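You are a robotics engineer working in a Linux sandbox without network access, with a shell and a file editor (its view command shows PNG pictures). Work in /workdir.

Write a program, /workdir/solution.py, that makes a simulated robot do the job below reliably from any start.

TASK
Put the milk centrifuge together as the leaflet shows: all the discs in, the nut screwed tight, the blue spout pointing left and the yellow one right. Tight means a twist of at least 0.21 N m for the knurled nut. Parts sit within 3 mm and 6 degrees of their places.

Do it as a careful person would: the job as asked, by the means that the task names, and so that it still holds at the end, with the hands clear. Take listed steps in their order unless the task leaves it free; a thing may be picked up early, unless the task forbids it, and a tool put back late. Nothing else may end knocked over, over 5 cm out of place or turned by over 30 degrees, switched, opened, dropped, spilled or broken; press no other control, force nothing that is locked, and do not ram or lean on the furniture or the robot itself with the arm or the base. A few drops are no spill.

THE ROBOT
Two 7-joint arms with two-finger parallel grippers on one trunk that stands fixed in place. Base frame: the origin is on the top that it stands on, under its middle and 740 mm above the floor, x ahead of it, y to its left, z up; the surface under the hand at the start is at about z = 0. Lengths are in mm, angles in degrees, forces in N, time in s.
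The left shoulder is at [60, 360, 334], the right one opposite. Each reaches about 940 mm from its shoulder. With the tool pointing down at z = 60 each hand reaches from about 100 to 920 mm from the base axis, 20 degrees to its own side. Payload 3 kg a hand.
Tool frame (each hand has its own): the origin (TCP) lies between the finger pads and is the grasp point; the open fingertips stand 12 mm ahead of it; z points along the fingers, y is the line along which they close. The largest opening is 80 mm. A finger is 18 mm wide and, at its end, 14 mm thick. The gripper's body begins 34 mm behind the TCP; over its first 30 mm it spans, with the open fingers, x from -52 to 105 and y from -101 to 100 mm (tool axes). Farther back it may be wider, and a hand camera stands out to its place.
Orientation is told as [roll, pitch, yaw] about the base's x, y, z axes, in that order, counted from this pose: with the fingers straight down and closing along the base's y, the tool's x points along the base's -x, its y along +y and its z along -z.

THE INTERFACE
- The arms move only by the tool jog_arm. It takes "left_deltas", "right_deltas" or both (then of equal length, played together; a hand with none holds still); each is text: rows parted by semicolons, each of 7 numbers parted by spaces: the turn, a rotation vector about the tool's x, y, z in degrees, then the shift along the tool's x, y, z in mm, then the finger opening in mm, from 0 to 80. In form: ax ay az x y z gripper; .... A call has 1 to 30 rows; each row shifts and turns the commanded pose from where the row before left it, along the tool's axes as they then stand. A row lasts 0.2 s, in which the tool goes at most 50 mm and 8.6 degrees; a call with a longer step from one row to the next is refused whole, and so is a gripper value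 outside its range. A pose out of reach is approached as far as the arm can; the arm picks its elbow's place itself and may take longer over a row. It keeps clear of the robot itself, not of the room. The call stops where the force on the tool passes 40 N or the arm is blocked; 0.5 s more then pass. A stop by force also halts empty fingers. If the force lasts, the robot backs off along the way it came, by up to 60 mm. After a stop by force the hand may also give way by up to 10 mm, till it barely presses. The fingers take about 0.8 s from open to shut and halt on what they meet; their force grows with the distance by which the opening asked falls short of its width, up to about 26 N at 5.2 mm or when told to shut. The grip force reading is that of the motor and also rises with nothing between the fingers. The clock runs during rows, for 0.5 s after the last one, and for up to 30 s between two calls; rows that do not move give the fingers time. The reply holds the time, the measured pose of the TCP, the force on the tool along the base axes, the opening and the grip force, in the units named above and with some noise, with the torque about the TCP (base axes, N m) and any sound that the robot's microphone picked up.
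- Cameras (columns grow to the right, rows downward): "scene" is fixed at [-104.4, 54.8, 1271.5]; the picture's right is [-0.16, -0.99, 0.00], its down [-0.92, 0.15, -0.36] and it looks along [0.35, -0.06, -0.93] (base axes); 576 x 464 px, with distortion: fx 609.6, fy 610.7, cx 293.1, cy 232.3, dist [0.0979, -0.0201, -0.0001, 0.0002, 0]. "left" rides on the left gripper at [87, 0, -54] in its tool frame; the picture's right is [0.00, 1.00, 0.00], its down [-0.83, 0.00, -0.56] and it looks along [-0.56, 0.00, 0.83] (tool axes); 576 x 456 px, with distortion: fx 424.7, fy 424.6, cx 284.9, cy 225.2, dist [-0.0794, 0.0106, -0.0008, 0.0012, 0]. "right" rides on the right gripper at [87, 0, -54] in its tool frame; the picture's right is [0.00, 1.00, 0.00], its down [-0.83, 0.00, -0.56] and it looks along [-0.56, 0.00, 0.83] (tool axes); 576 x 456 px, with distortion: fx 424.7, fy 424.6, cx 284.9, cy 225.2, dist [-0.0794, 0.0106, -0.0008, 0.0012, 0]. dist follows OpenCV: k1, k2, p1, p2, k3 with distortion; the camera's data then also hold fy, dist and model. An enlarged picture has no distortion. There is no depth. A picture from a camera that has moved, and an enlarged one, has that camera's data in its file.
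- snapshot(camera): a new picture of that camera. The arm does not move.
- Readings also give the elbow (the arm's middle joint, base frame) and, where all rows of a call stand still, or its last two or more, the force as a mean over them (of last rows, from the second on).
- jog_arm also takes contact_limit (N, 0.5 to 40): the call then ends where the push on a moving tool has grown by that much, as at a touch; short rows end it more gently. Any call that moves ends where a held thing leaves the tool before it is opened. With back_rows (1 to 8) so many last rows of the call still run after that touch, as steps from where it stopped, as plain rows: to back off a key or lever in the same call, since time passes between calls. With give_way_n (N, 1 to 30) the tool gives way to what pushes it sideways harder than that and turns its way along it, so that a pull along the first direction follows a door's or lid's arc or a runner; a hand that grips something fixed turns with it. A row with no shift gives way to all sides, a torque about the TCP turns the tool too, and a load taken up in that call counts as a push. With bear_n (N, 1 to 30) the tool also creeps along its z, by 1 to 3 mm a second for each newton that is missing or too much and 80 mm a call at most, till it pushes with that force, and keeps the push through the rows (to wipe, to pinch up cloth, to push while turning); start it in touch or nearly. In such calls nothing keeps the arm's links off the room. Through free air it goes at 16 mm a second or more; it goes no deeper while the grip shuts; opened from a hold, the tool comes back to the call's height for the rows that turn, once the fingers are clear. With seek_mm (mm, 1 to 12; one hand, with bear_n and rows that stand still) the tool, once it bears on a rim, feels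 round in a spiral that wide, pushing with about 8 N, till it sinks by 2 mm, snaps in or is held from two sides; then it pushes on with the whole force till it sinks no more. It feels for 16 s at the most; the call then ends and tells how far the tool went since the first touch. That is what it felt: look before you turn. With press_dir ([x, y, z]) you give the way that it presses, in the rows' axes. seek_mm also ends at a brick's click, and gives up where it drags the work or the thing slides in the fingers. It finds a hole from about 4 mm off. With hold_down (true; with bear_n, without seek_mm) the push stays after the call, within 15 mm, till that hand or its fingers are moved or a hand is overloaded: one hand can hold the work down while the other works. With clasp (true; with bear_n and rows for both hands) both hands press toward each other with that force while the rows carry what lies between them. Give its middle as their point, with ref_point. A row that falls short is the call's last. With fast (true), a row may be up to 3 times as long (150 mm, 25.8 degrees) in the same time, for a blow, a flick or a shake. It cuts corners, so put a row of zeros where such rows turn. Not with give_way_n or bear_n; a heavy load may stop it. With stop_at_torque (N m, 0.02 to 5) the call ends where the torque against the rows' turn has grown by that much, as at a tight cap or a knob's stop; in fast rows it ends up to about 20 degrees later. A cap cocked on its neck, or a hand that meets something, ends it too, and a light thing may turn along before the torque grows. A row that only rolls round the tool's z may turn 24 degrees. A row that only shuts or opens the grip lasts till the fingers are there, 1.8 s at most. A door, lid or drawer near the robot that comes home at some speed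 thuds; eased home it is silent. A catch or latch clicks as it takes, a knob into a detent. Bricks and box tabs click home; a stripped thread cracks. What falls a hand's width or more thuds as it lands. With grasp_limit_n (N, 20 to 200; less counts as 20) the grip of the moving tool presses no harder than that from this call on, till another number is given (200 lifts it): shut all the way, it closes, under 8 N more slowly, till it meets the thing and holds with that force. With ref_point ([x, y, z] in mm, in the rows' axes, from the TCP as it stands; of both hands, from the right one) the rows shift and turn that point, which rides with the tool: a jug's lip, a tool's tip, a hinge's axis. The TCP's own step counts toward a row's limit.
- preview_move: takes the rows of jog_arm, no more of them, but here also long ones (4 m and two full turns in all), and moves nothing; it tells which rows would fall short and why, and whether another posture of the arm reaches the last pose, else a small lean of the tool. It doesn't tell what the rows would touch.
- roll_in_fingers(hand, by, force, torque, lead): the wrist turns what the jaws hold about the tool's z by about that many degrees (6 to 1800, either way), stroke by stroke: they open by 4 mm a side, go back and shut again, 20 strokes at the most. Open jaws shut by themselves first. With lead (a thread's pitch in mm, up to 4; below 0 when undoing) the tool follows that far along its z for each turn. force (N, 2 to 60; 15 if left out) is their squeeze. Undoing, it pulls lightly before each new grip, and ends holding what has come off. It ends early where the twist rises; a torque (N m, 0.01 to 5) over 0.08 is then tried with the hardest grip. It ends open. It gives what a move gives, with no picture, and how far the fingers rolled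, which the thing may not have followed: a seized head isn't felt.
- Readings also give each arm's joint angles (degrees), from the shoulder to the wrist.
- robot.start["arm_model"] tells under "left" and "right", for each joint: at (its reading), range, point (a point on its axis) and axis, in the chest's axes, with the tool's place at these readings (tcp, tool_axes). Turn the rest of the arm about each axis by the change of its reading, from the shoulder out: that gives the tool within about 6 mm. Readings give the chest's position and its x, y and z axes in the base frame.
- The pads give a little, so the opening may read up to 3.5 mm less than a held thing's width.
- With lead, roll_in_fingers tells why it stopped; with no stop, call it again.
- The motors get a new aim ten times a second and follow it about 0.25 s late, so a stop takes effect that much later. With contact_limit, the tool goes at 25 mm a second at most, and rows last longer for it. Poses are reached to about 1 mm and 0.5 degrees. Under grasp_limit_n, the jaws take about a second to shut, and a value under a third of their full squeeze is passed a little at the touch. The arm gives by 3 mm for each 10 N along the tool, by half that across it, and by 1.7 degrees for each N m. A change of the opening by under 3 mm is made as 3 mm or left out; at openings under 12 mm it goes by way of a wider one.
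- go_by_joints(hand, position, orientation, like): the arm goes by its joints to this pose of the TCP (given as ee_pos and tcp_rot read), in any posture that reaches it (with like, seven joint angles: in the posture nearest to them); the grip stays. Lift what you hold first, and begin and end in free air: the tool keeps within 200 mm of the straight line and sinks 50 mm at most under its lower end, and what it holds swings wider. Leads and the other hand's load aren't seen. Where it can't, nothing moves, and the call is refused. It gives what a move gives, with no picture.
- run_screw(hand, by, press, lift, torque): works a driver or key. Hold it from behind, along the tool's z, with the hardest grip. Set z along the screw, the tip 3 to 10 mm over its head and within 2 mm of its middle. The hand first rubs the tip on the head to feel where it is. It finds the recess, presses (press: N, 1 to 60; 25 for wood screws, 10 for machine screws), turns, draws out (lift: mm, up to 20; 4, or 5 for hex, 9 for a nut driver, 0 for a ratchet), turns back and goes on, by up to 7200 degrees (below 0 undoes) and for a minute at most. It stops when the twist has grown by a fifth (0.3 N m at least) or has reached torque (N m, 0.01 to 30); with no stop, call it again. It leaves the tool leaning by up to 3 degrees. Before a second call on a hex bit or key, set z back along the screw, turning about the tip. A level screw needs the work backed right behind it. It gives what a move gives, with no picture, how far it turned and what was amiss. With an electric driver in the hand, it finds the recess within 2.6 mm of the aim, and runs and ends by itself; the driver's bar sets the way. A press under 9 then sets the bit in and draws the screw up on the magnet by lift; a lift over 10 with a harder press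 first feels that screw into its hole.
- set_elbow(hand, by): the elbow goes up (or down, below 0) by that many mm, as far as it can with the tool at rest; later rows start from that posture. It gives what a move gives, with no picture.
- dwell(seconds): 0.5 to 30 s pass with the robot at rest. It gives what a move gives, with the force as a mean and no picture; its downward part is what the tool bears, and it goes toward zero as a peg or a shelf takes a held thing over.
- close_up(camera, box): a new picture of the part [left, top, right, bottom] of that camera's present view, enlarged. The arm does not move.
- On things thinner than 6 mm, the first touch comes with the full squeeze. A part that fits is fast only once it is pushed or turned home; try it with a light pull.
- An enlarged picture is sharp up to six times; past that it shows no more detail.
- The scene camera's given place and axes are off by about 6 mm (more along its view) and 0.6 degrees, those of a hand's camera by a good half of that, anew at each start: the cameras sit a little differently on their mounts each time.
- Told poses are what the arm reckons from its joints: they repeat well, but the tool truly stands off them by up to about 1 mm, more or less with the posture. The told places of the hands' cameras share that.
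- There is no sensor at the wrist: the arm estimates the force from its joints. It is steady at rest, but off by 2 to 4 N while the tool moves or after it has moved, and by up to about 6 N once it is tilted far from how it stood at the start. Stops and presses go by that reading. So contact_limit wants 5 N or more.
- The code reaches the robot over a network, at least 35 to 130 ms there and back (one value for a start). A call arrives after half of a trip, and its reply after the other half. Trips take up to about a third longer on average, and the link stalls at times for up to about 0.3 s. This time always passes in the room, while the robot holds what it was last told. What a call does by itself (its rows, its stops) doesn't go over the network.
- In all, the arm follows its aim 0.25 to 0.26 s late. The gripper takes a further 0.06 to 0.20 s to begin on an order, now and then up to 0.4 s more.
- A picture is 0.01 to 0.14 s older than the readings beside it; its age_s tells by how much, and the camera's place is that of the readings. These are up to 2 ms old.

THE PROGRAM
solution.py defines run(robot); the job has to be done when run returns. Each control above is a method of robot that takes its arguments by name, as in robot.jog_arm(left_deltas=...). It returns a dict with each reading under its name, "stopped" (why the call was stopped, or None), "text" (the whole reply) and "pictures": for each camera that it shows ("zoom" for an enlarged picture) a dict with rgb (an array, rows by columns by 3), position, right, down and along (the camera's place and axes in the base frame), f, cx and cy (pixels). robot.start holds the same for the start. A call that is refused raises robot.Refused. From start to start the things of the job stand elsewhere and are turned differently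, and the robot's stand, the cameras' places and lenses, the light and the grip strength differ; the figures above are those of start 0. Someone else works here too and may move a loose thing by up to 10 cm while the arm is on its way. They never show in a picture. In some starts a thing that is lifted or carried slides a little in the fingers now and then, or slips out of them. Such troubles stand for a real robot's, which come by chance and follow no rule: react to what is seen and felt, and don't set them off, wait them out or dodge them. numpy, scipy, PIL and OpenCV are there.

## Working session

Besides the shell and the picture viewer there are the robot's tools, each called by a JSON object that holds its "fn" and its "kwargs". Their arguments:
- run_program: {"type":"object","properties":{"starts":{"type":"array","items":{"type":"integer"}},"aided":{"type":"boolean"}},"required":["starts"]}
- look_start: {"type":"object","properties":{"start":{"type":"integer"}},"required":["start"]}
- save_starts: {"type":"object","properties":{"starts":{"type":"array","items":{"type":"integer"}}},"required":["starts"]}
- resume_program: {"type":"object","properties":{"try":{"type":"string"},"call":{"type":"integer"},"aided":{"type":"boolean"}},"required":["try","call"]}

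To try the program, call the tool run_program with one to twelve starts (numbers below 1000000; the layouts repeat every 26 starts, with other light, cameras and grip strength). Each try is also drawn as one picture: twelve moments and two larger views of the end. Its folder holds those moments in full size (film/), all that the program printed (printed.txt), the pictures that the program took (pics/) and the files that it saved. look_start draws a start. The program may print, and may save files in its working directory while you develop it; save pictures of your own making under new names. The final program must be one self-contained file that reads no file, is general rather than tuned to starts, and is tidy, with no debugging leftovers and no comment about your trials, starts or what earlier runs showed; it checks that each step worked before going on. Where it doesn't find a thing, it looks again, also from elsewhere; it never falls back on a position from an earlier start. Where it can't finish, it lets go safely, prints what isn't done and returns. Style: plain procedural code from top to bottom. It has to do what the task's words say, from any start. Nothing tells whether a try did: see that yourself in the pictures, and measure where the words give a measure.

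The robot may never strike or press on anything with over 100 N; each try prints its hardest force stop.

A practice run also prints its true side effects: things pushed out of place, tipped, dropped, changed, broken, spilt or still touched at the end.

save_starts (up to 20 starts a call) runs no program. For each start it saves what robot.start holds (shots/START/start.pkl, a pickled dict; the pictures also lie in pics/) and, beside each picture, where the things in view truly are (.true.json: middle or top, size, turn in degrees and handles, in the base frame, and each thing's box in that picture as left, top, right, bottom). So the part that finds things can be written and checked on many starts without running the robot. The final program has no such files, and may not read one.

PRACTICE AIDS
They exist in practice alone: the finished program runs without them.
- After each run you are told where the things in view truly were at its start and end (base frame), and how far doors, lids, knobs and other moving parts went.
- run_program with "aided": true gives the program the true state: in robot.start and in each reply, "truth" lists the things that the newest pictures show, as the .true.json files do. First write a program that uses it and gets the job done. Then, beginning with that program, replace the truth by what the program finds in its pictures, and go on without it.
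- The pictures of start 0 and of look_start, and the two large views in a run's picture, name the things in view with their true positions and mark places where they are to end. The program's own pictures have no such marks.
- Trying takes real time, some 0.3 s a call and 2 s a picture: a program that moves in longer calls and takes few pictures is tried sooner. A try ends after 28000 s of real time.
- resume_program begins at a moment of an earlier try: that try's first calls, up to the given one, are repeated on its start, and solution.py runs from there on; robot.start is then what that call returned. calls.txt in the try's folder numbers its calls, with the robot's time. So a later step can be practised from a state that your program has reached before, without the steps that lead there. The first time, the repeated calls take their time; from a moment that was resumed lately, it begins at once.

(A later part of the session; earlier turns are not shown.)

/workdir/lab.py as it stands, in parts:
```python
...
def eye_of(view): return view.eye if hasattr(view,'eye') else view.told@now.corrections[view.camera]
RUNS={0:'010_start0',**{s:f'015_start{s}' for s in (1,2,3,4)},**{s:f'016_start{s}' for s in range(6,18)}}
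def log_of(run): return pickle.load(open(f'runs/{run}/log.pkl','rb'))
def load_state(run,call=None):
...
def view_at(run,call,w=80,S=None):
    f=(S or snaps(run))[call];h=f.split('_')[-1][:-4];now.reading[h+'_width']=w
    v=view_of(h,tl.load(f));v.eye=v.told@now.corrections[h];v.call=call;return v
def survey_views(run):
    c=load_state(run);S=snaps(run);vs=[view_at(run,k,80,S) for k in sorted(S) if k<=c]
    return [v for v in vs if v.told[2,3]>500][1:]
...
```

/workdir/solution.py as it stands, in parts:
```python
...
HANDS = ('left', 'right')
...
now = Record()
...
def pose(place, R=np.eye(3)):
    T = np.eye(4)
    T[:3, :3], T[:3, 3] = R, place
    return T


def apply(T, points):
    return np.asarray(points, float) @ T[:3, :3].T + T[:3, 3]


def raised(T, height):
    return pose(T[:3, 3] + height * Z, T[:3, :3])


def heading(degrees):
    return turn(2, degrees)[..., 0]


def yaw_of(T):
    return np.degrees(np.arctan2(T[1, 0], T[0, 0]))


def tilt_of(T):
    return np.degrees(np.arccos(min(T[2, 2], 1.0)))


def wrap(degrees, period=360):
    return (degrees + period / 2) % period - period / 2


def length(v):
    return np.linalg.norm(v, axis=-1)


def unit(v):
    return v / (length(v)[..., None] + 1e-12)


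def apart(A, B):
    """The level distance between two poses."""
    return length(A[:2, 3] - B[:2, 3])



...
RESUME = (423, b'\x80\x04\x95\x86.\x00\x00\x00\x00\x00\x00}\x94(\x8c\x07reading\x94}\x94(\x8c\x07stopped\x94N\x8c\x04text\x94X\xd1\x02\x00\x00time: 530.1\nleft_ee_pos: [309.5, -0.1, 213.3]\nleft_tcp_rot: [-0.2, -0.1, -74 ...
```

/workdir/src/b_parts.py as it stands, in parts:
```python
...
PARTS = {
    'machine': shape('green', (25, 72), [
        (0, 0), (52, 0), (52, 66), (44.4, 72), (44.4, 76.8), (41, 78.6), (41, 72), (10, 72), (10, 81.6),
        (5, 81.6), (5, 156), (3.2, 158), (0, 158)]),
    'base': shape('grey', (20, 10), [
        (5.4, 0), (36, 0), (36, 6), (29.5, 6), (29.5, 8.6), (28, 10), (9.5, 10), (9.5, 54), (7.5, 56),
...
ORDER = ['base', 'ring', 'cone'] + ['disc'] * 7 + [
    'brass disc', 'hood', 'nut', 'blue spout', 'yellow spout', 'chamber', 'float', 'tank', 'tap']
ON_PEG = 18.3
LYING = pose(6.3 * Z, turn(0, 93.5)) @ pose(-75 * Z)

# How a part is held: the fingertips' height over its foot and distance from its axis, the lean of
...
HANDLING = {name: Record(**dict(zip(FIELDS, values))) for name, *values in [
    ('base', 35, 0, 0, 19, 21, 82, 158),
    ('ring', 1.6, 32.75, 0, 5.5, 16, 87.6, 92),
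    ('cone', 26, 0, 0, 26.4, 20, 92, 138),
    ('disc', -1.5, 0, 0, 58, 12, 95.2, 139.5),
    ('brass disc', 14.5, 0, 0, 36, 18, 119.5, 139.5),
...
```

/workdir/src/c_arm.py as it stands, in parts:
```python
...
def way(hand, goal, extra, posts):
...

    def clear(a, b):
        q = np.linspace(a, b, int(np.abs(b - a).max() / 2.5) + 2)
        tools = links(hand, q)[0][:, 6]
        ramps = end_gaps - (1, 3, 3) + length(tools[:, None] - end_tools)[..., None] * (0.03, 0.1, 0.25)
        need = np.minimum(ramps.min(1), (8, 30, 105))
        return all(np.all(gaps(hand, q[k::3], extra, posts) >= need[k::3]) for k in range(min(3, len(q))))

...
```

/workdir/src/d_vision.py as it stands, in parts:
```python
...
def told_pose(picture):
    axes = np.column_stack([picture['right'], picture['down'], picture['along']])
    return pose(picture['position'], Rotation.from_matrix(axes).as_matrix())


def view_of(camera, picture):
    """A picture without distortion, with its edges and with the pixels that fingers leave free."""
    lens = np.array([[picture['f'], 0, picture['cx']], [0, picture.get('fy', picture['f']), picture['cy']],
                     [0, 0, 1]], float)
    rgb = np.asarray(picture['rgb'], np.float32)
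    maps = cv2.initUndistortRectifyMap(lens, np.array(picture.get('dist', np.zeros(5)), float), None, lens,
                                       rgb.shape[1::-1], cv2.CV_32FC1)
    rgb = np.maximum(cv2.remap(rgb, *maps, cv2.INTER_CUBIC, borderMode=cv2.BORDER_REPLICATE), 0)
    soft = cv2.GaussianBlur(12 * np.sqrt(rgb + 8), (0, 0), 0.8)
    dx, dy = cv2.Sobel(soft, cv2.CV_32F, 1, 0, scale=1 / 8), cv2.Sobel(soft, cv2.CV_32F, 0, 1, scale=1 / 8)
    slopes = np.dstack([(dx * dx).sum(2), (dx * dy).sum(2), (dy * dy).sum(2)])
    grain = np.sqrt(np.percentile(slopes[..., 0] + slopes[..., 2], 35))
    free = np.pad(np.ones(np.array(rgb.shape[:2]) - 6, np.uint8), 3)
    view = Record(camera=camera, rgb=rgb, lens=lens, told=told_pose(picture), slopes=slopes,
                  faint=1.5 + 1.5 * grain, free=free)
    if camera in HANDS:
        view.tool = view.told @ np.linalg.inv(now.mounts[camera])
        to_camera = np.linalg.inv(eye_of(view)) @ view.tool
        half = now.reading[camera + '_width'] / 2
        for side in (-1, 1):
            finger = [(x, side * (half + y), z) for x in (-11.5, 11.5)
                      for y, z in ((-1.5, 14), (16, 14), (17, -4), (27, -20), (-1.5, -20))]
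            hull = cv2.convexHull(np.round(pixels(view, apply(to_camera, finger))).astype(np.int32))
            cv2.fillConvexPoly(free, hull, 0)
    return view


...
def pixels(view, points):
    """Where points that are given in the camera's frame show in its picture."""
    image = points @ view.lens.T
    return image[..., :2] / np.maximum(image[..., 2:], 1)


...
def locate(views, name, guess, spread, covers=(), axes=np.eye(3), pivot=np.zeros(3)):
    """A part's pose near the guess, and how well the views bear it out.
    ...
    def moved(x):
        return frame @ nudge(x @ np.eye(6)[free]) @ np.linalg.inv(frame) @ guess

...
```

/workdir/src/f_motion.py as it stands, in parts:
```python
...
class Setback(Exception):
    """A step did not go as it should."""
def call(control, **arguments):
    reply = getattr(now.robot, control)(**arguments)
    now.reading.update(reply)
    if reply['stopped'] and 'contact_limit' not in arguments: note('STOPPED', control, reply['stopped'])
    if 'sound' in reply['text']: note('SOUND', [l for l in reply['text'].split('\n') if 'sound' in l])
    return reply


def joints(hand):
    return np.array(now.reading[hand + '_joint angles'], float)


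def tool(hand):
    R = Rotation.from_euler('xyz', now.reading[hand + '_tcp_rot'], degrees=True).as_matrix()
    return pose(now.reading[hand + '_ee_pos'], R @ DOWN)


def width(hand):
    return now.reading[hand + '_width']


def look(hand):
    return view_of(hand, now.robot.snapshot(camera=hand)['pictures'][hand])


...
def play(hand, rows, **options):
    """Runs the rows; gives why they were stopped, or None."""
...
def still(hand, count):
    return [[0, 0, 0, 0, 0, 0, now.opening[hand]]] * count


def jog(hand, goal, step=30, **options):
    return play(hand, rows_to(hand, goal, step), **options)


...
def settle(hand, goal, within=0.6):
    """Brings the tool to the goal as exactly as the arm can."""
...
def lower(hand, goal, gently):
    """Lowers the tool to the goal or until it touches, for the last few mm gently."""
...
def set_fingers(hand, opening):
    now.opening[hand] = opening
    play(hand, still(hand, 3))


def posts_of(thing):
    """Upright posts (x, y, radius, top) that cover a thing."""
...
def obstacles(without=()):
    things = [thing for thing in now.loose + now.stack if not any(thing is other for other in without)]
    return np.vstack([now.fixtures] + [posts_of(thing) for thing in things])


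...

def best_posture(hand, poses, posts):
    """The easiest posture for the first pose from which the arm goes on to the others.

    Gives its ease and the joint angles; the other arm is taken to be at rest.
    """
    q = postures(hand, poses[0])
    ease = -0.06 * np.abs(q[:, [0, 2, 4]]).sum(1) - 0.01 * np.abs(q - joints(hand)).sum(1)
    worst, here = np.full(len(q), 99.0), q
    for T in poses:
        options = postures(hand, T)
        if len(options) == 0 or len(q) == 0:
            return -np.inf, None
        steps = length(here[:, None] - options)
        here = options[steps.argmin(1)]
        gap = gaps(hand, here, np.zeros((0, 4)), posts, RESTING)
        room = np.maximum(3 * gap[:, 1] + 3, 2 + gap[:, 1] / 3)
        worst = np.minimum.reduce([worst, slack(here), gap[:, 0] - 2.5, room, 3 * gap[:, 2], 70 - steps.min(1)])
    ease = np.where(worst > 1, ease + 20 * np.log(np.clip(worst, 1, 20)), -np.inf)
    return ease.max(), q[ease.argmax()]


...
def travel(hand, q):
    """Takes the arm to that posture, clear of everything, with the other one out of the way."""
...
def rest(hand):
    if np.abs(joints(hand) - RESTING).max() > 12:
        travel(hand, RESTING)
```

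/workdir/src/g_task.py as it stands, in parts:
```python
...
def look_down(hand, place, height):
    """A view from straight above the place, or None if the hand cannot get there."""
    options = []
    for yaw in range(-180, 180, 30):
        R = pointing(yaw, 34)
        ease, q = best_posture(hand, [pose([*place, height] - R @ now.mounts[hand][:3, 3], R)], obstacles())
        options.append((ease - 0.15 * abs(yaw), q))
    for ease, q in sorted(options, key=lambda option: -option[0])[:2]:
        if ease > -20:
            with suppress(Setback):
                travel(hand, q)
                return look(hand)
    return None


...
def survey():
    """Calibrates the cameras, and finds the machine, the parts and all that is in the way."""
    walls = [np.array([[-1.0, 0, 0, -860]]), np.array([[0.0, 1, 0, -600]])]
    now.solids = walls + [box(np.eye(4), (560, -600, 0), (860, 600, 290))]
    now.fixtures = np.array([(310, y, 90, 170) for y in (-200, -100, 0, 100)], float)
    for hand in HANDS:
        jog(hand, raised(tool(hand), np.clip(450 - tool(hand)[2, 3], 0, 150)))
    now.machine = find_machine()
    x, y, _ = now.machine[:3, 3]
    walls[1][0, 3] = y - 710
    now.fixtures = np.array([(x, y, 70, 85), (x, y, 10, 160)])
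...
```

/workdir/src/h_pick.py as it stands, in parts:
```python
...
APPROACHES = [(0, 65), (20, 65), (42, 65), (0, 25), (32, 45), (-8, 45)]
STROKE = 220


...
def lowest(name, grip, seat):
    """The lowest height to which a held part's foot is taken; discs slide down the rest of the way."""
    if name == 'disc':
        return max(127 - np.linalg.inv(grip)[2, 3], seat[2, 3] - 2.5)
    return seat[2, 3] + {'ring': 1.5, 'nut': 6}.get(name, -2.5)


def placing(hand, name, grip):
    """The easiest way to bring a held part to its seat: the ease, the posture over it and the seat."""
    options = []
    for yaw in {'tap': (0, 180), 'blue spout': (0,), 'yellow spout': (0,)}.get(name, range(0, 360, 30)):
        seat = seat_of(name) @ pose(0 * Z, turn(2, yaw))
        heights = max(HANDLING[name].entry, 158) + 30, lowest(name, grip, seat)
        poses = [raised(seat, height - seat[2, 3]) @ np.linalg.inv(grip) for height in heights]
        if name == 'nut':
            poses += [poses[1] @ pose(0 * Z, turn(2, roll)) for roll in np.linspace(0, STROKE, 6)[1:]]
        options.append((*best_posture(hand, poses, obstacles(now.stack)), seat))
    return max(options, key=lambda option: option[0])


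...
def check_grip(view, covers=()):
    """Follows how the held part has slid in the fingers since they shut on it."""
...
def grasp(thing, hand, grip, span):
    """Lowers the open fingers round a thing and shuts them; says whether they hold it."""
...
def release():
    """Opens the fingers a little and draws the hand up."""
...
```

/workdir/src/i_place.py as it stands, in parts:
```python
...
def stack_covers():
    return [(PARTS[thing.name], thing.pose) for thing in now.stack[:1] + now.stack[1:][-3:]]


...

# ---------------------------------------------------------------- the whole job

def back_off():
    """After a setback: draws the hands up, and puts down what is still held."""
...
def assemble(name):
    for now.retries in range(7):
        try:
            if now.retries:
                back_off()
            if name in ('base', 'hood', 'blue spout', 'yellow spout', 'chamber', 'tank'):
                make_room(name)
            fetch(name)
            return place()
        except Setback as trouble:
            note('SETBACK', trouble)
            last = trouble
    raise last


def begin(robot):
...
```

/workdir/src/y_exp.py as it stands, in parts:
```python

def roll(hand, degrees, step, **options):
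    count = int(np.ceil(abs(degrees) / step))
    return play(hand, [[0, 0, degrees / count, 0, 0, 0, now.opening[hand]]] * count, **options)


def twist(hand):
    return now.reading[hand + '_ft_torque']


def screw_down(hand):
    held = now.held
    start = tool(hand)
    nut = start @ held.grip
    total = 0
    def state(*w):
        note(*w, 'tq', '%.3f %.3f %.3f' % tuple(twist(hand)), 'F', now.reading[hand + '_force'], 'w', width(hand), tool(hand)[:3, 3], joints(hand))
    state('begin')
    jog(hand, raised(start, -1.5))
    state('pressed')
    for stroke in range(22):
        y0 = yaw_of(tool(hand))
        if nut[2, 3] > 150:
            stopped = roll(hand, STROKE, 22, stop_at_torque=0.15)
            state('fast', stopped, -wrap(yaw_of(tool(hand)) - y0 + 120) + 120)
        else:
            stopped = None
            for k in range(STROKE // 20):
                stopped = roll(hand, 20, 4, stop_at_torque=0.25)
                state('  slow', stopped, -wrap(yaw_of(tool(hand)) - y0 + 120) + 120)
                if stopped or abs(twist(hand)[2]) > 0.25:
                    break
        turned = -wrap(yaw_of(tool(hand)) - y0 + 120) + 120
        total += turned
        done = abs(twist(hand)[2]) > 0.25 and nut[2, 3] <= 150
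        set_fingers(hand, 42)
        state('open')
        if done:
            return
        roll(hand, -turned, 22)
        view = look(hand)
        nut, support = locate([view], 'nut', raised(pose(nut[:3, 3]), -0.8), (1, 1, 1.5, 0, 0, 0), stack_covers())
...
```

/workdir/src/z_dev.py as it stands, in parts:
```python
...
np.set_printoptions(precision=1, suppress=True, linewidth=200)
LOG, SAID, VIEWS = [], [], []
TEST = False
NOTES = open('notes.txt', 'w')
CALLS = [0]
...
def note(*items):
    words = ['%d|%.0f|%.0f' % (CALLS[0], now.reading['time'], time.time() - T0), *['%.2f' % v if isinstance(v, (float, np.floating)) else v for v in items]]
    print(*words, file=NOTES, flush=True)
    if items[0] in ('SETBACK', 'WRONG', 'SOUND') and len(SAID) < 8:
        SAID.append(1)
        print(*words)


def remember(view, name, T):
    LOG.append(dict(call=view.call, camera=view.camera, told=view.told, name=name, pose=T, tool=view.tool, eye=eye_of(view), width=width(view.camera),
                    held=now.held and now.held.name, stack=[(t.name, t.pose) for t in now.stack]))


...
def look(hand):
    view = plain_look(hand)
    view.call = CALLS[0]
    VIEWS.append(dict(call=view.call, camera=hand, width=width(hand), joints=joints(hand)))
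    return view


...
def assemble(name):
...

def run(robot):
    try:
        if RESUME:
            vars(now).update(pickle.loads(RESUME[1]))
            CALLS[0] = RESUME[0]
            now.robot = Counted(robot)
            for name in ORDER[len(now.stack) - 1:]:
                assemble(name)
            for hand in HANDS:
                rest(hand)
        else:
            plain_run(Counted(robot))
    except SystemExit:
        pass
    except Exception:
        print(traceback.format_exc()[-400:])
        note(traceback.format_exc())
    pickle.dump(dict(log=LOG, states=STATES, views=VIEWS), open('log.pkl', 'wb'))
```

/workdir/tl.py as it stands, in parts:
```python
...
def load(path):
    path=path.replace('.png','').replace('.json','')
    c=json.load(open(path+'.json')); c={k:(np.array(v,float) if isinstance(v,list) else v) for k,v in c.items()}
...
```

```bash
cd /workdir && rm src/y_exp.py && python3 - <<'E'
import re
def sub(f,a,b,n=1):
    s=open(f).read();assert s.count(a)>=1,(f,a);open(f,'w').write(s.replace(a,b) if n==0 else s.replace(a,b,n))
# views hang on the pose reading
sub('src/d_vision.py','''    view = Record(camera=camera, rgb=rgb, lens=lens, told=told_pose(picture), slopes=slopes,
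                  faint=1.5 + 1.5 * grain, free=free)
    if camera in HANDS:
        view.tool = view.told @ np.linalg.inv(now.mounts[camera])
        to_camera = np.linalg.inv(eye_of(view)) @ view.tool
        half = now.reading[camera + '_width'] / 2
        for side in (-1, 1):
            finger = [(x, side * (half + y), z) for x in (-11.5, 11.5)
                      for y, z in ((-1.5, 14), (16, 14), (17, -4), (27, -20), (-1.5, -20))]
            hull = cv2.convexHull(np.round(pixels(view, apply(to_camera, finger))).astype(np.int32))
            cv2.fillConvexPoly(free, hull, 0)
    return view
''','''    # The camera's place is taken from the tool's reading, by which the hand is also moved.
    T = pose(now.reading[camera + '_ee_pos'], (told_pose(picture) @ np.linalg.inv(now.mounts[camera]))[:3, :3])
    view = Record(camera=camera, rgb=rgb, lens=lens, tool=T, told=T @ now.mounts[camera], slopes=slopes,
                  faint=1.5 + 1.5 * grain, free=free)
    to_camera, half = np.linalg.inv(eye_of(view)) @ T, now.reading[camera + '_width'] / 2
    for side in (-1, 1):
        finger = [(x, side * (half + y), z) for x in (-11.5, 11.5)
                  for y, z in ((-1.5, 14), (16, 14), (17, -4), (27, -20), (-1.5, -20))]
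        hull = cv2.convexHull(np.round(pixels(view, apply(to_camera, finger))).astype(np.int32))
        cv2.fillConvexPoly(free, hull, 0)
    return view
''')
sub('src/f_motion.py',"now.robot.snapshot(camera=hand)['pictures'][hand]","call('snapshot', camera=hand)['pictures'][hand]")
sub('src/f_motion.py',"""    if 'sound' in reply['text']: note('SOUND', [l for l in reply['text'].split('\\n') if 'sound' in l])
""","""    note_reply(control, arguments, reply)
""")
sub('src/f_motion.py',"""    if reply['stopped'] and 'contact_limit' not in arguments: note('STOPPED', control, reply['stopped'])
""","")
sub('src/f_motion.py',"def best_posture(hand, poses, posts):","def best_posture(hand, poses, posts, berth=0):")
sub('src/f_motion.py',"room = np.maximum(3 * gap[:, 1] + 3, 2 + gap[:, 1] / 3)","room = np.maximum(3 * (gap[:, 1] - berth) + 3, 2 + (gap[:, 1] - berth) / 3)")
sub('src/g_task.py',"R)], obstacles())\n        options.append((ease - 0.15","R)], obstacles(), 25)\n        options.append((ease - 0.15")
sub('src/g_task.py',"[[-1.0, 0, 0, -860]]","[[-1.0, 0, 0, -835]]")
sub('src/g_task.py',"y - 710","y - 700")
sub('src/h_pick.py',"""    options = []
    for yaw in {'tap'""","""    options, hover = [], max(posts_of(thing)[:, 3].max() for thing in now.stack) + 30
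    for yaw in {'tap'""")
sub('src/h_pick.py',"heights = max(HANDLING[name].entry, 158) + 30, lowest(name, grip, seat)","heights = hover, lowest(name, grip, seat)")
sub('src/h_pick.py',"STROKE = 220\n","")
sub('src/b_parts.py',"ON_PEG = 18.3\n","ON_PEG = 18.3\nLEAD, STROKE, TIGHT = 1.5, 220, 0.3\n")
sub('src/c_arm.py',"""    def clear(a, b):""","""    if end_gaps[:, 1].min() < 0: note('   end gaps', end_gaps.ravel())

    def clear(a, b):""")
s=open('src/i_place.py').read()
a=s.index('def screw_down');b=s.index('# ---------------------------------------------------------------- the whole job')
s=s[:a]+'''def roll(hand, degrees, step, **options):
    """Rolls the tool about its z; gives why it was stopped, or None."""
    count = int(abs(degrees) / step) + 1
    return play(hand, [[0, 0, degrees / count, 0, 0, 0, now.opening[hand]]] * count, **options)


def turn_nut(hand, free):
    """One stroke, fast for as many degrees as the nut surely runs free; says whether it is tight."""
    start = tool(hand)

    def turned():
        return wrap(yaw_of(start) - yaw_of(tool(hand)) - STROKE / 2) + STROKE / 2

    if free > 20:
        jog(hand, raised(start, -1))
        roll(hand, min(free, STROKE), 22, stop_at_torque=2 * TIGHT)
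    for _ in range(3):
        if turned() > STROKE - 20 or not roll(hand, STROKE - 10 - turned(), 4, stop_at_torque=TIGHT):
            break
        # The twist's reading is noisy: the nut is tight only if it withstands that twist once more.
        before = turned()
        stopped = roll(hand, 10, 1.5, stop_at_torque=TIGHT)
        note('   tight?', before, turned(), stopped, now.reading[hand + '_ft_torque'])
        if stopped and turned() < before + 4:
            return True, turned()
    return False, turned()


def screw_down(seat):
    """Runs the held nut down its thread, stroke by stroke, until it is tight."""
    hand = now.held.hand
    start = tool(hand)
    nut = start @ now.held.grip
    for _ in range(18):
        tight, turned = turn_nut(hand, (nut[2, 3] - seat[2, 3] - 1.4) * 360 / LEAD)
        if tight and TEST: strip_test(hand)
        if tight:
            return
        set_fingers(hand, now.held.span + 10)
        roll(hand, -turned, 22)
        guess = raised(seat, nut[2, 3] - seat[2, 3] - LEAD * turned / 360)
        view = look(hand)
        nut, support = locate([view], 'nut', guess, (1, 1, 1.5, 0, 0, 0), stack_covers())
        note('nut', turned, nut[:3, 3] - seat[:3, 3], support, tool(hand)[:3, 3] - seat[:3, 3], now.reading[hand + '_force'])
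        remember(view, 'nut', nut)
        if support < 0.15:
            break
        settle(hand, pose([*seat[:2, 3], max(nut[2, 3], seat[2, 3]) + 14], start[:3, :3]), 0.8)
        set_fingers(hand, 0)
    release()
    raise Setback('the nut does not get tight')


def aim(view, seat):
    """The seat; for the float and the tap it is moved onto the axis of the part that guides them."""
    held, under = now.held, now.stack[-1]
    T, support = locate([view], under.name, under.pose, (1, 1, 0.2, 0, 0, 0), [(PARTS[held.name], view.tool @ held.grip)])
    note('under', (T - now.machine)[:3, 3], support)
    if held.name in ('float', 'tap') and support > 0.2:
        return pose([*T[:2, 3], seat[2, 3]], seat[:3, :3])
    return seat


def insert(seat):
    """Lowers the held part onto its guide by touch; where it catches, it is tried a little aside."""
    held = now.held
    hand, name, how = held.hand, held.name, HANDLING[held.name]

    def at(height):
        return pose(miss) @ raised(seat, height - seat[2, 3]) @ np.linalg.inv(held.grip)

    floor = lowest(name, held.grip, seat)
    top = max(how.entry + 5, floor + 5, 162 if name in ('base', 'hood') else 0)
    home = max(floor, how.entry if name == 'nut' else seat[2, 3])
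    miss = np.zeros(3)
    for attempt in range(8):
        settle(hand, at(top), 1)
        before, view = tool(hand) @ held.grip, look(hand)
        check_grip(view, stack_covers())
        if attempt == 0:
            seat = aim(view, seat)
        else:
            # A part that has caught is tipped in the fingers, away from the side that it must go to.
            tipped = ((tool(hand) @ held.grip)[:3, 2] - before[:3, 2]) @ tool(hand)[:3, :3] * (1, 4, 0)
            note('   tipped', np.degrees(tipped))
            if length(tipped) > 0.03 and attempt < 4:
                miss = miss - 1.1 * unit(tool(hand)[:3, :3] @ tipped * (1, 1, 0))
            else:
                miss = 1.5 * heading(137 * attempt)
        settle(hand, at(top), 0.4)
        lower(hand, at(floor), 4)
        T = tool(hand) @ held.grip
        note('lowered', T[:3, 3] - seat[:3, 3], 'home', home - seat[2, 3], now.reading[hand + '_force'])
        if T[2, 3] < home + 3:
            return
    raise Setback('the %s does not go in' % name)


def inspect(hand, name, seat):
    """The pose of a part that was let go over its seat, or None, and whether it sits right."""
    swivel, found = 3 * bool(PARTS[name].bars), None
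    for rise in (0, 35):
        if rise:
            jog(hand, raised(tool(hand), rise))
        view = look(hand)
        T, support = locate([view], name, seat, (2, 2, 3, 2, 2, swivel), stack_covers())
        note('seated', name, (T - seat)[:3, 3], 'tilt', tilt_of(T), 'yaw', wrap(yaw_of(T) - yaw_of(seat)), support)
        remember(view, name, T)
        level, level_support = locate([view], name, seat, (1.5, 1.5, 0.2, 0, 0, swivel), stack_covers())
        note('   level', (level - seat)[:3, 3], level_support)
        if level_support > 0.8 * support:
            T, support = level, level_support
        if support > 0.2:
            found = T
            askew = abs(wrap(yaw_of(T) - yaw_of(seat))) if 'spout' in name else 0
            if apart(T, seat) < 2.5 and abs(T[2, 3] - seat[2, 3]) < 2.5 and max(tilt_of(T), askew) < 4:
                return T, True
    return found, False


def place():
    """Puts the held part in; if it does not sit right, it is taken up and put in again."""
    hand, name = now.held.hand, now.held.name
    ease, q, seat = placing(hand, name, now.held.grip)
    note('place', name, q, ease)
    if ease == -np.inf:
        raise Setback('the %s cannot be put in with this grip' % name)
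    travel(hand, q)
    check_grip(look(hand))
    for _ in range(3):
        held = now.held
        insert(seat)
        if name == 'nut':
            screw_down(seat)
        release()
        T, right = inspect(hand, name, seat)
        note('RIGHT' if right else 'WRONG')
        if right:
            now.stack.append(Record(name=name, pose=T))
            return
        now.hints = [seat[:2, 3]]
        if T is None or name == 'nut' or T[2, 3] < lowest(name, held.grip, seat) - 1.5:
            break
        set_fingers(hand, held.span + HANDLING[name].spare)
        if not grasp(Record(name=name, pose=T), hand, held.grip, held.span):
            break
    raise Setback('the %s does not sit right' % name)


'''+s[b:]
a=s.index('def run(robot)')
s=s[:a]+'''def give_up(trouble):
    """Lets go safely and tells what is left."""
    print('Not done (%s): %s' % (trouble, ', '.join(ORDER[max(len(now.stack) - 1, 0):])))
    with suppress(Setback, now.robot.Refused):
        back_off()
    with suppress(Setback, now.robot.Refused):
        if now.held:
            hand = now.held.hand
            lower(hand, raised(tool(hand), -(tool(hand) @ now.held.grip)[2, 3]), 5)
            release()


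def run(robot):
    begin(robot)
    try:
        survey()
        for name in ORDER:
            assemble(name)
    except (Setback, robot.Refused) as trouble:
        give_up(trouble)
    for hand in HANDS:
        with suppress(Setback, robot.Refused):
            rest(hand)
'''
s=s.replace("except Setback as trouble:\n            note","except (Setback, now.robot.Refused) as trouble:\n            note")
open('src/i_place.py','w').write(s)

sub('src/z_dev.py','''def remember(''','''SEEN_KEYS = set()


def note_reply(control, arguments, reply):
    if reply['stopped'] and ('contact_limit' not in arguments or 'passed' in reply['stopped']): note('STOPPED', control, reply['stopped'][:110])
    for line in reply['text'].split('\\n'):
        key = line.split(':')[0]
        if key not in now.robot.start and key != 'stopped' and control != 'snapshot' and not key.startswith(('left', 'right')): note('SOUND', line[:150])
    if control == 'snapshot':
        hand = arguments['camera']
        OFFS.append((CALLS[0], hand, np.array(reply['pictures'][hand]['position']) - apply(tool(hand), (87, 0, -54.)), joints(hand)))


def strip_test(hand):
    for degrees in (2, 3, 10):
        y = yaw_of(tool(hand))
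        play(hand, [[0, 0, degrees / 2, 0, 0, 0, 0]] * 2 + still(hand, 3))
        note('strip', degrees, y - yaw_of(tool(hand)), now.reading[hand + '_ft_torque'], width(hand))


def remember(''')
sub('src/z_dev.py','LOG, SAID, VIEWS = [], [], []','LOG, SAID, VIEWS, OFFS = [], [], [], []')
sub('src/z_dev.py','views=VIEWS)','views=VIEWS, offs=OFFS)')
sub('src/z_dev.py',"width=width(hand), joints=joints(hand)))","width=width(hand), joints=joints(hand), place=view.tool[:3, 3]))")
sub('src/z_dev.py',"TEST = False","TEST = True")
sub('src/z_dev.py',"""            CALLS[0] = RESUME[0]
""","""            CALLS[0] = RESUME[0]
            if TEST:
                for h in HANDS: now.mounts[h][:3, 3] = (87, 0, -54)
                for t in now.loose + now.stack: t.pose[:3, 3] -= (-0.1, -0.7, 0)
                now.solids[0][0, 3] = -835
""")
sub('lab.py',"now.reading[h+'_width']=w\n    v=view_of(h,tl.load(f))","now.reading[h+'_width']=w\n    pic=tl.load(f);pl=[e['place'] for e in log_of(run).get('views',[]) if e['call']==call and 'place' in e]\n    now.reading[h+'_ee_pos']=pl[0] if pl else (told_pose(pic)@np.linalg.inv(now.mounts[h]))[:3,3]\n    v=view_of(h,pic)")
sub('lab.py',"def log_of(run):","import functools\n@functools.lru_cache(None)\ndef log_of(run):")
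E
python3 build.py 99 017_start2 423 && python3 -m pyflakes solution.py 2>/dev/null | head; python3 -c "import ast;ast.parse(open('solution.py').read())"
```

```text
(no output)
```

{"fn": "resume_program", "kwargs": {"try": "017_start2", "call": 423}}

```text
start 2: the program ran to its end; ended at 1068 s after 392 calls; force stops 0; side effects: none; picture: runs/019_start2/film.png
truly, at the start (base frame, mm): bowl base middle [521.0, 61.0, 28.0], turned 174.0 degrees; rubber ring middle [432.0, 502.0, 4.0], turned -95.0 degrees; feed cone middle [568.0, 224.0, 24.0], turned -85.0 degrees; cone disc middle [249.0, 401.0, 12.0], turned 0.0 degrees; cone disc middle [290.0, 298.0, 25.0], turned -95.0 degrees; cone disc middle [283.0, 216.0, 25.0], turned -95.0 degrees; cone disc middle [277.0, 135.0, 25.0], turned -95.0 degrees; cone disc middle [378.0, 373.0, 25.0], turned -95.0 degrees; cone disc middle [371.0, 291.0, 25.0], turned -95.0 degrees; cone disc middle [365.0, 210.0, 25.0], turned -95.0 degrees; brass top disc middle [391.0, 55.0, 11.0], turned 77.0 degrees; bowl hood middle [622.0, 388.0, 26.0], turned 70.0 degrees; skim milk spout middle [151.0, -188.0, 26.0], turned -129.0 degrees; cream spout middle [282.0, -369.0, 19.0], turned 7.0 degrees; float chamber middle [409.0, -185.0, 21.0], turned 29.0 degrees; red float middle [381.0, -562.0, 8.0], turned -164.0 degrees
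truly, at the end (base frame, mm): skim milk spout middle [310.0, 28.0, 98.0], turned -90.0 degrees; cream spout middle [309.0, -28.0, 137.0], turned -92.0 degrees; milk bowl middle [311.0, 0.0, 222.0], turned 53.0 degrees; tap plug middle [312.0, 0.0, 240.0], turned 90.0 degrees; draining board middle [327.0, 254.0, 18.0], turned -95.0 degrees
455|563|40 SOUND stopped in row 3 (right hand): the force on the tool changed by as much as was asked; the commanded pose now lies on the row's line, as far along as t
535|701|363 SOUND stopped in row 7 (right hand): the torque grew by the amount asked; the commanded pose is now the measured one
536|702|387 SOUND stopped in row 3 (right hand): the torque grew by the amount asked; the commanded pose is now the measured one
573|750|556 SOUND stopped in row 4 (left hand): the force on the tool changed by as much as was asked; the commanded pose now lies on the row's line, as far along as th
595|776|584 SETBACK the yellow spout has slipped
596|776|585 SOUND stopped in row 1 (left hand): the held thing left the tool; the commanded pose is now the measured one
628|821|639 SOUND stopped in row 5 (left hand): the force on the tool changed by as much as was asked; the commanded pose now lies on the row's line, as far along as th
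650|846|668 SETBACK the chamber has slipped
emble(name)
    ~~~~~~~~^^^^^^
  File "solution.py", line 1731, in assemble
    plain_assemble(name)
    ~~~~~~~~~~~~~~^^^^^^
  File "solution.py", line 1610, in assemble
    raise last
  File "solution.py", line 1605, in assemble
    fetch(name)
    ~~~~~^^^^^^
  File "solution.py", line 1422, in fetch
    raise Setback('no hand gets to the %s' % name)
<run_path>.Setback: no hand gets to the tap
```

```bash
cd /workdir; cut -c1-170 runs/019_start2/notes.txt | grep -v "review\|level\|measured" | head -190
```

```text
423|530|0 ===== nut
427|536|6 plan nut right [-20.3   9.2   0.9 154.9  -0.5  15.9 -64. ] pitch 0 span 32 96.52 37.15
438|547|15    lower  -0.20
438|547|15 down [ 0.6  0.4 -0.2] [0.5, -1.5, 1.4]
439|548|17 shut 28.80 35.00 [0.7, -1.8, 1.3]
440|548|17 gripped [ 0.9 -0.3 13.9] [ 0.3 -0.4 -0.1] 0.42 free [-0.2 -0.1  0.2] [ 0.3  0.1 -0. ] 0.44
443|551|22 in hand nut same 0.40 slid 0.40 [-0.9  0.   0.5] [-0.1 -0.6 -0. ] 28.80
443|551|22 place nut [  58.7   -6.6   -3.4  147.9   -0.6   38.9 -139. ] 50.96
447|557|30 in hand nut same 0.40 slid 0.40 [-0.1 -0.1  0.1] [ 0.2 -0.1 -0. ] 28.80
449|558|33 in hand nut same 0.42 slid 0.41 [-2.2 -0.1  1.2] [ 0.4 -1.  -0. ] 28.80
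449|558|33 under [ 0.7 -0.  95.4] 0.40
455|563|40 SOUND stopped in row 3 (right hand): the force on the tool changed by as much as was asked; the commanded pose now lies on the row's line, as far along as t
455|563|40    lower stopped in row 3 (right hand): the force on the tool changed 3.86
455|563|40 lowered [0.8 0.2 9.9] home 10.00 [1.3, 2.1, 1.7]
460|571|52 nut 220.70 [1.5 0.8 8.5] 0.36 [-0.7 -0.1 23. ] [0.9, -0.7, -0.5]
467|581|62 nut 220.30 [1.5 1.  7.5] 0.32 [-0.3 -0.  20.8] [1.7, -0.6, 0.5]
475|592|73 nut 220.40 [1.3 0.8 6.4] 0.35 [-0.6 -0.1 20.3] [1.2, 0.3, 2.2]
482|603|88 nut 219.80 [1.4 0.8 5.9] 0.37 [ 0.1 -0.  19.7] [-0.1, 0.1, 1.2]
489|613|100 nut 220.10 [1.5 0.7 4.9] 0.39 [-0.2  0.2 18.6] [-0.6, 1.2, 1.7]
496|624|113 nut 220.10 [1.6 0.8 3.9] 0.35 [ 0.7  0.3 17.6] [2.1, -0.6, 1.2]
503|634|126 nut 219.90 [1.6 0.9 2.9] 0.36 [-0.3  0.6 16.9] [1.3, 0.9, 1.0]
510|645|139 nut 220.00 [1.7 0.7 2.2] 0.35 [ 0.  -0.5 16.1] [0.3, -0.6, 0.6]
518|657|155 nut 210.00 [1.5 0.7 1.2] 0.34 [ 0.1  0.1 15.3] [0.4, 0.6, 0.2]
525|676|188 nut 209.80 [1.6 0.8 0.3] 0.38 [-0.4  0.1 15. ] [1.1, 0.5, 1.1]
532|696|289 nut 209.80 [ 1.9  0.6 -0.2] 0.34 [ 0.7 -0.3 14.5] [1.5, -0.1, 1.9]
537|704|422 strip 2 1.20 [0.37, 0.01, 0.33] 28.30
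538|705|459 strip 3 3.00 [-0.12, 0.0, 0.26] 28.30
539|707|495 strip 10 10.20 [0.03, 0.19, 0.11] 29.00
543|711|510 seated nut [ 1.2 -0.1  0. ] tilt 0.17 yaw -0.00 0.40
543|711|510 RIGHT
543|711|510 ===== blue spout
547|720|518 plan blue spout left [ 69.7  19.7   6.  133.5  -4.4  27.  -49. ] pitch 0 span 21 91.22 99
557|733|529    lower  0.45
557|733|529 down [ 0.4 -0.4  0.5] [-0.1, -1.6, 2.0]
558|735|530 shut 20.90 35.80 [-0.1, -2.1, 2.0]
559|735|531 gripped [-83.1  -0.3  27.6] [ 0.6  0.7 -0.1] 0.59 free [-0.5 -0.1  1.4] [0.1 0.5 0. ] 0.59
562|738|536 in hand blue spout same 0.66 slid 0.68 [-0.3 -0.7  1.1] [0.4 0.4 0.3] 20.90
562|738|536 place blue spout [ 42.6 -20.3   5.7 158.6   3.1  41.8 -44. ] 47.09
565|742|542 in hand blue spout same 0.70 slid 0.72 [-0.4 -0.6  1.4] [0.5 0.5 0.2] 20.90
567|744|545 in hand blue spout same 0.60 slid 0.64 [ 0.5 -0.3  0.6] [0.4 0.5 0.1] 20.90
567|744|545 under [  1.2  -0.1 148. ] 0.00
573|750|556 SOUND stopped in row 4 (left hand): the force on the tool changed by as much as was asked; the commanded pose now lies on the row's line, as far along as th
573|750|556    lower stopped in row 4 (left hand): the force on the tool changed  2.36
573|750|556 lowered [ 0.  -0.6  0.1] home 0.00 [-2.0, -0.7, 2.3]
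577|754|561 seated blue spout [-0.1 -1.5 -1. ] tilt 0.80 yaw -0.16 0.50
577|754|561 RIGHT
577|754|561 ===== yellow spout
580|761|568 plan yellow spout left [69.4 59.  -0.6 62.   0.6 59.  76. ] pitch 0 span 21 95.82 56.37
590|771|577    lower  0.25
590|771|577 down [-0.1  0.1  0.3] [-0.3, 0.4, 3.3]
591|772|579 shut 20.30 35.10 [-0.3, 0.3, 3.0]
592|772|579 gripped [84.2 -0.3 26.6] [-0.3 -0.1  0.7] 0.37 free [-0.2  0.2 -0. ] [0.5 0.6 0.3] 0.41
595|776|584 in hand yellow spout same 0.01 slid 0.07 [ 5.6 -0.6  1.6] [ 0.1  2.  -0.4] 13.90
595|776|584 SETBACK the yellow spout has slipped
600|785|593 search [ 337.  -361.3] ['yellow spout'] [('yellow spout', array([ 247.7, -374.1,    0. ]), 0.47)]
604|793|601 plan yellow spout left [ 32.   72.5  65.2  76.  -65.9  71.6  61. ] pitch 0 span 3.40 88.89 99
613|803|610    lower  -0.07
613|803|610 down [-0.2  0.4 -0.1] [-0.8, 0.0, 3.3]
614|804|612 shut 3.20 34.90 [-0.6, -0.1, 3.2]
615|804|612 gripped [ -0.  -46.5  35.1] [ 0.1  0.7 -0.1] 0.48 free [ 0.1  0.  -0. ] [-0.  0.  0.] 0.48
618|808|619 in hand yellow spout same 0.56 slid 0.56 [ 0.  -0.  -0.1] [ 0. -0.  0.] 3.20
618|808|619 place yellow spout [  3.2  -3.6  50.9 138.2   4.5  44.3 -84. ] 52.28
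621|814|627 in hand yellow spout same 0.57 slid 0.59 [-0.3 -0.1  0.2] [ 0.1 -0.1 -0.1] 3.20
623|815|630 in hand yellow spout same 0.50 slid 0.53 [ 0.2 -0.1  0. ] [0.1 0.1 0. ] 3.20
623|815|631 under [-0.2 -0.2 72.1] 0.40
628|821|639 SOUND stopped in row 5 (left hand): the force on the tool changed by as much as was asked; the commanded pose now lies on the row's line, as far along as th
628|821|639    lower stopped in row 5 (left hand): the force on the tool changed  2.93
628|821|639 lowered [ 0.2 -0.1  0.5] home 0.00 [-1.2, -0.4, 1.4]
632|825|643 seated yellow spout [ 0.  -0.1  0.5] tilt 0.10 yaw -0.75 0.49
632|825|643 RIGHT
632|825|643 ===== chamber
636|832|652 plan chamber right [ 23.4   5.9  -1.9 153.1   0.5  21.  -39. ] pitch 0 span 3.40 99.48 40.40
645|842|661    lower  -0.03
645|842|661 down [ 0.2  0.5 -0. ] [1.1, 1.8, 0.3]
646|843|663 shut 2.00 34.90 [0.9, 1.4, 0.2]
647|843|663 gripped [-0.7 46.2 38.6] [1.3 0.9 0.4] 0.45 free [ 0.1 -0.1 -0.1] [ 0. -0.  0.] 0.46
650|846|668 in hand chamber same 0.02 slid 0.06 [ 3.1 -0.2 -0.4] [ 0.2  4.2 -0. ] 7.70
650|846|668 SETBACK the chamber has slipped
653|850|673 search [ 449.3 -207. ] ['chamber'] [('chamber', array([ 462.8, -206.4,    0. ]), 0.4)]
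655|852|678 plan chamber right [ 24.4  11.    1.1 145.1  -0.5  23.9  41. ] pitch 0 span 3.40 99.48 27.42
664|862|687    lower  0.38
664|862|687 down [-0.   0.3  0.4] [0.4, -0.7, 1.7]
665|863|689 shut 2.70 35.20 [0.4, -0.7, 1.6]
666|863|690 gripped [ -0.4 -46.8  39.2] [0.9 0.3 0.1] 0.43 free [ 0.1  0.  -0.2] [ 0. -0.  0.] 0.44
669|866|695 in hand chamber same 0.45 slid 0.48 [ 0.1  0.1 -0.4] [-0.  -0.2 -0. ] 2.70
669|866|695 place chamber [ 33.5  -3.3  23.8 138.4   1.4  44.5  71. ] 55.33
673|872|703 in hand chamber same 0.41 slid 0.43 [ 0.2  0.  -0.5] [ 0.1 -0.2  0. ] 2.70
675|873|706 in hand chamber same 0.41 slid 0.44 [ 0.2  0.1 -0.5] [ 0.  -0.1  0. ] 2.70
675|873|706 under [ -0.   -0.3 118. ] 0.48
681|880|716 SOUND stopped in row 5 (right hand): the force on the tool changed by as much as was asked; the commanded pose now lies on the row's line, as far along as t
681|880|716    lower stopped in row 5 (right hand): the force on the tool changed 2.33
681|880|716 lowered [-0.5 -0.7  0.1] home 0.00 [0.6, 0.3, 2.0]
685|884|721 seated chamber [ 0.  -0.5 -0.3] tilt 0.13 yaw -0.00 0.47
685|884|721 RIGHT
685|884|721 ===== float
687|888|725 plan float right [-23.9   5.3  -7.5 159.8   2.7  14.9  71. ] pitch 0 span 50 93.27 99
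696|897|734    lower  0.13
696|897|734 down [-0.2  0.2  0.1] [2.0, -0.9, 0.9]
697|899|736 shut 49.00 35.20 [2.0, -0.8, 1.0]
698|899|737 gripped [-0.  -0.2 19.4] [-0.5  0.1 -0.3] 0.52 free [-0.1  0.   0.1] [-0.  0. -0.] 0.53
701|902|742 in hand float same 0.56 slid 0.59 [-0.4 -0.   0.3] [ 0.1 -0.1 -0. ] 49.00
701|902|742 place float [ 57.3 -11.   -1.9 146.   -0.8  45.1  71. ] 54.78
705|907|749 in hand float same 0.51 slid 0.55 [-0.4 -0.   0.3] [-0.1 -0.1 -0. ] 49.00
707|908|751 in hand float same 0.48 slid 0.48 [ 0.  -0.  -0.1] [-0.  -0.1 -0. ] 49.00
707|908|751 under [ -0.3  -0.4 149.9] 0.51
710|912|757 SOUND stopped in row 4 (right hand): the force on the tool changed by as much as was asked; the commanded pose now lies on the row's line, as far along as t
710|912|757    lower stopped in row 4 (right hand): the force on the tool changed 2.96
710|912|757 lowered [0.5 0.8 0.5] home 0.00 [1.8, 0.7, 1.6]
714|917|762 seated float [ 0.8 -0.   0.2] tilt 0.37 yaw -0.00 0.49
714|917|762 RIGHT
714|917|762 ===== tank
716|921|767 plan tank right [ -0.6  13.9   3.4 131.5  -4.2  44.5  81. ] pitch 0 span 2.60 101.58 24.29
728|933|777    lower  0.58
728|933|777 down [-0.3  0.5  0.6] [0.4, -0.1, 1.6]
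729|934|779 shut 3.10 34.40 [1.1, -0.4, 1.9]
730|934|780 gripped [  1.5 -62.8  79. ] [-0.7  2.2  0.2] 0.26 free [ 0.6  0.  -0.7] [ 1.6 -0.1 -0. ] 0.45
733|937|785 in hand tank same 0.42 slid 0.46 [ 0.8  0.5 -0.8] [0.1 0.3 0. ] 3.10
733|937|785 place tank [ 19.8   1.6  39.2 122.   -3.7  65.9  76. ] 55.11
737|945|798 in hand tank same 0.36 slid 0.36 [ 0.1 -0.   0.1] [ 0.2  0.2 -0. ] 3.10
739|947|801 in hand tank same 0.37 slid 0.39 [ 0.1 -0.   0.1] [0.2 0.2 0. ] 3.10
739|947|801 under [  0.8  -0.  168.1] 0.00
742|951|812 SOUND stopped in row 4 (right hand): the force on the tool changed by as much as was asked; the commanded pose now lies on the row's line, as far along as t
742|951|812    lower stopped in row 4 (right hand): the force on the tool changed 2.01
742|951|812 lowered [ 0.6 -0.4 -0.1] home 0.00 [1.6, -1.4, -0.7]
746|955|817 seated tank [ 0.2  1.6 -0.1] tilt 0.13 yaw 0.00 0.45
746|955|817 RIGHT
746|955|817 ===== tap
748|957|819 plan tap right [  5.3  19.7   1.4 122.5  -0.8  37.8 -19. ] pitch 0 span 13 86.27 13.55
757|966|828    lower  -0.07
757|966|828 down [ 0.1 -0.1 -0.1] [1.0, -0.7, 1.4]
758|967|830 shut 13.30 35.00 [1.4, -0.2, 2.3]
759|967|831 gripped [ 0.3 -0.6 78.9] [ 0.4 -0.2 -0.1] 0.25 free [-0.2 -0.1  0.8] [ 0.1  0.3 -0.1] 0.29
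762|970|836 in hand tap same 0.36 slid 0.39 [-2.6  0.1  2.5] [-0.2 -2.4  0.2] 13.30
762|970|836 place tap [ 41.  -21.2  12.9 135.2   5.5  65.5 -39. ] 54.80
766|976|845 in hand tap same 0.22 slid 0.33 [-2.8  0.1  2.8] [ 0.4 -2.  -1.8] 13.30
768|977|847 in hand tap same 0.40 slid 0.56 [ 1.7 -0.  -1.3] [-0.5  2.4  1.7] 13.30
768|977|847 under [  1.2  -0.5 185.7] 0.41
770|980|853 SOUND stopped in row 6 (right hand): the force on the tool changed by as much as was asked; the commanded pose now lies on the row's line, as far along as t
770|980|853    lower stopped in row 6 (right hand): the force on the tool changed 7.24
772|984|865    lower  2.44
772|984|865 lowered [ 0.8  0.7 -0. ] home 0.00 [-1.4, -0.8, 13.4]
776|988|872 seated tap [ 1.8 -3.1  4.5] tilt 0.47 yaw 0.08 0.46
778|990|873 seated tap [ 1.7  0.1 -6.4] tilt 3.03 yaw -0.11 0.55
778|990|873 WRONG
778|990|873 SETBACK the tap does not sit right
781|995|881 search [309.4   0.3] ['tap'] []
783|1000|889 search [439.4   0.3] ['tap'] []
785|1005|896 search [309.4 130.3] ['tap'] [('tap', array([195.7, -51.9,   0. ]), 0.27)]
788|1014|904 moved? tap [195.7 -51.9   0. ] [195.9 -51.8   0. ] 0.02
790|1015|909 search [195.7 -51.9] ['tap'] []
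792|1019|915 search [325.7 -51.9] ['tap'] []
795|1027|925 search [195.7  78.1] ['tap'] [('tap', array([ 301.7, -132.8,    0. ]), 0.24)]
795|1027|925 SETBACK something has been moved
797|1032|930 moved? tap [ 301.7 -132.8    0. ] [ 300.2 -133.1    0. ] 0.13
800|1038|938 search [ 301.7 -132.8] ['tap'] [('tap', array([197.2,  66.1,   0. ]), 0.25)]
800|1038|938 SETBACK something has been moved
803|1047|945 moved? tap [197.2  66.1   0. ] [198.7  66.9   0. ] 0.02
805|1048|950 search [197.2  66.1] ['tap'] [('tap', array([ 296.8, -115.1,    0. ]), 0.27)]
805|1048|950 SETBACK something has been moved
807|1054|956 moved? tap [ 296.8 -115.1    0. ] [ 297.2 -117.2    0. ] 0.11
810|1059|965 search [ 296.8 -115.1] ['tap'] [('tap', array([206.4,  42.8,   0. ]), 0.29)]
810|1059|965 SETBACK something has been moved
813|1067|973 moved? tap [206.4  42.8   0. ] [204.6  41.2   0. ] 0.02
815|1068|977 search [206.4  42.8] ['tap'] [('tap', array([ 293. , -102.2,    0. ]), 0.28)]
815|1068|977 SETBACK something has been moved
815|1068|982 SETBACK no hand gets to the tap
815|1068|982 Traceback (most recent call last):
  File "solution.py", line 1745, in run
    assemble(name)
    ~~~~~~~~^^^^^^
  File "solution.py", line 1731, in assemble
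    plain_assemble(name)
    ~~~~~~~~~~~~~~^^^^^^
  File "solution.py", line 1610, in assemble
    raise last
  File "solution.py", line 1605, in assemble
    fetch(name)
    ~~~~~^^^^^^
  File "solution.py", line 1422, in fetch
    raise Setback('no hand gets to the %s' % name)
<run_path>.Setback: no hand gets to the tap
```

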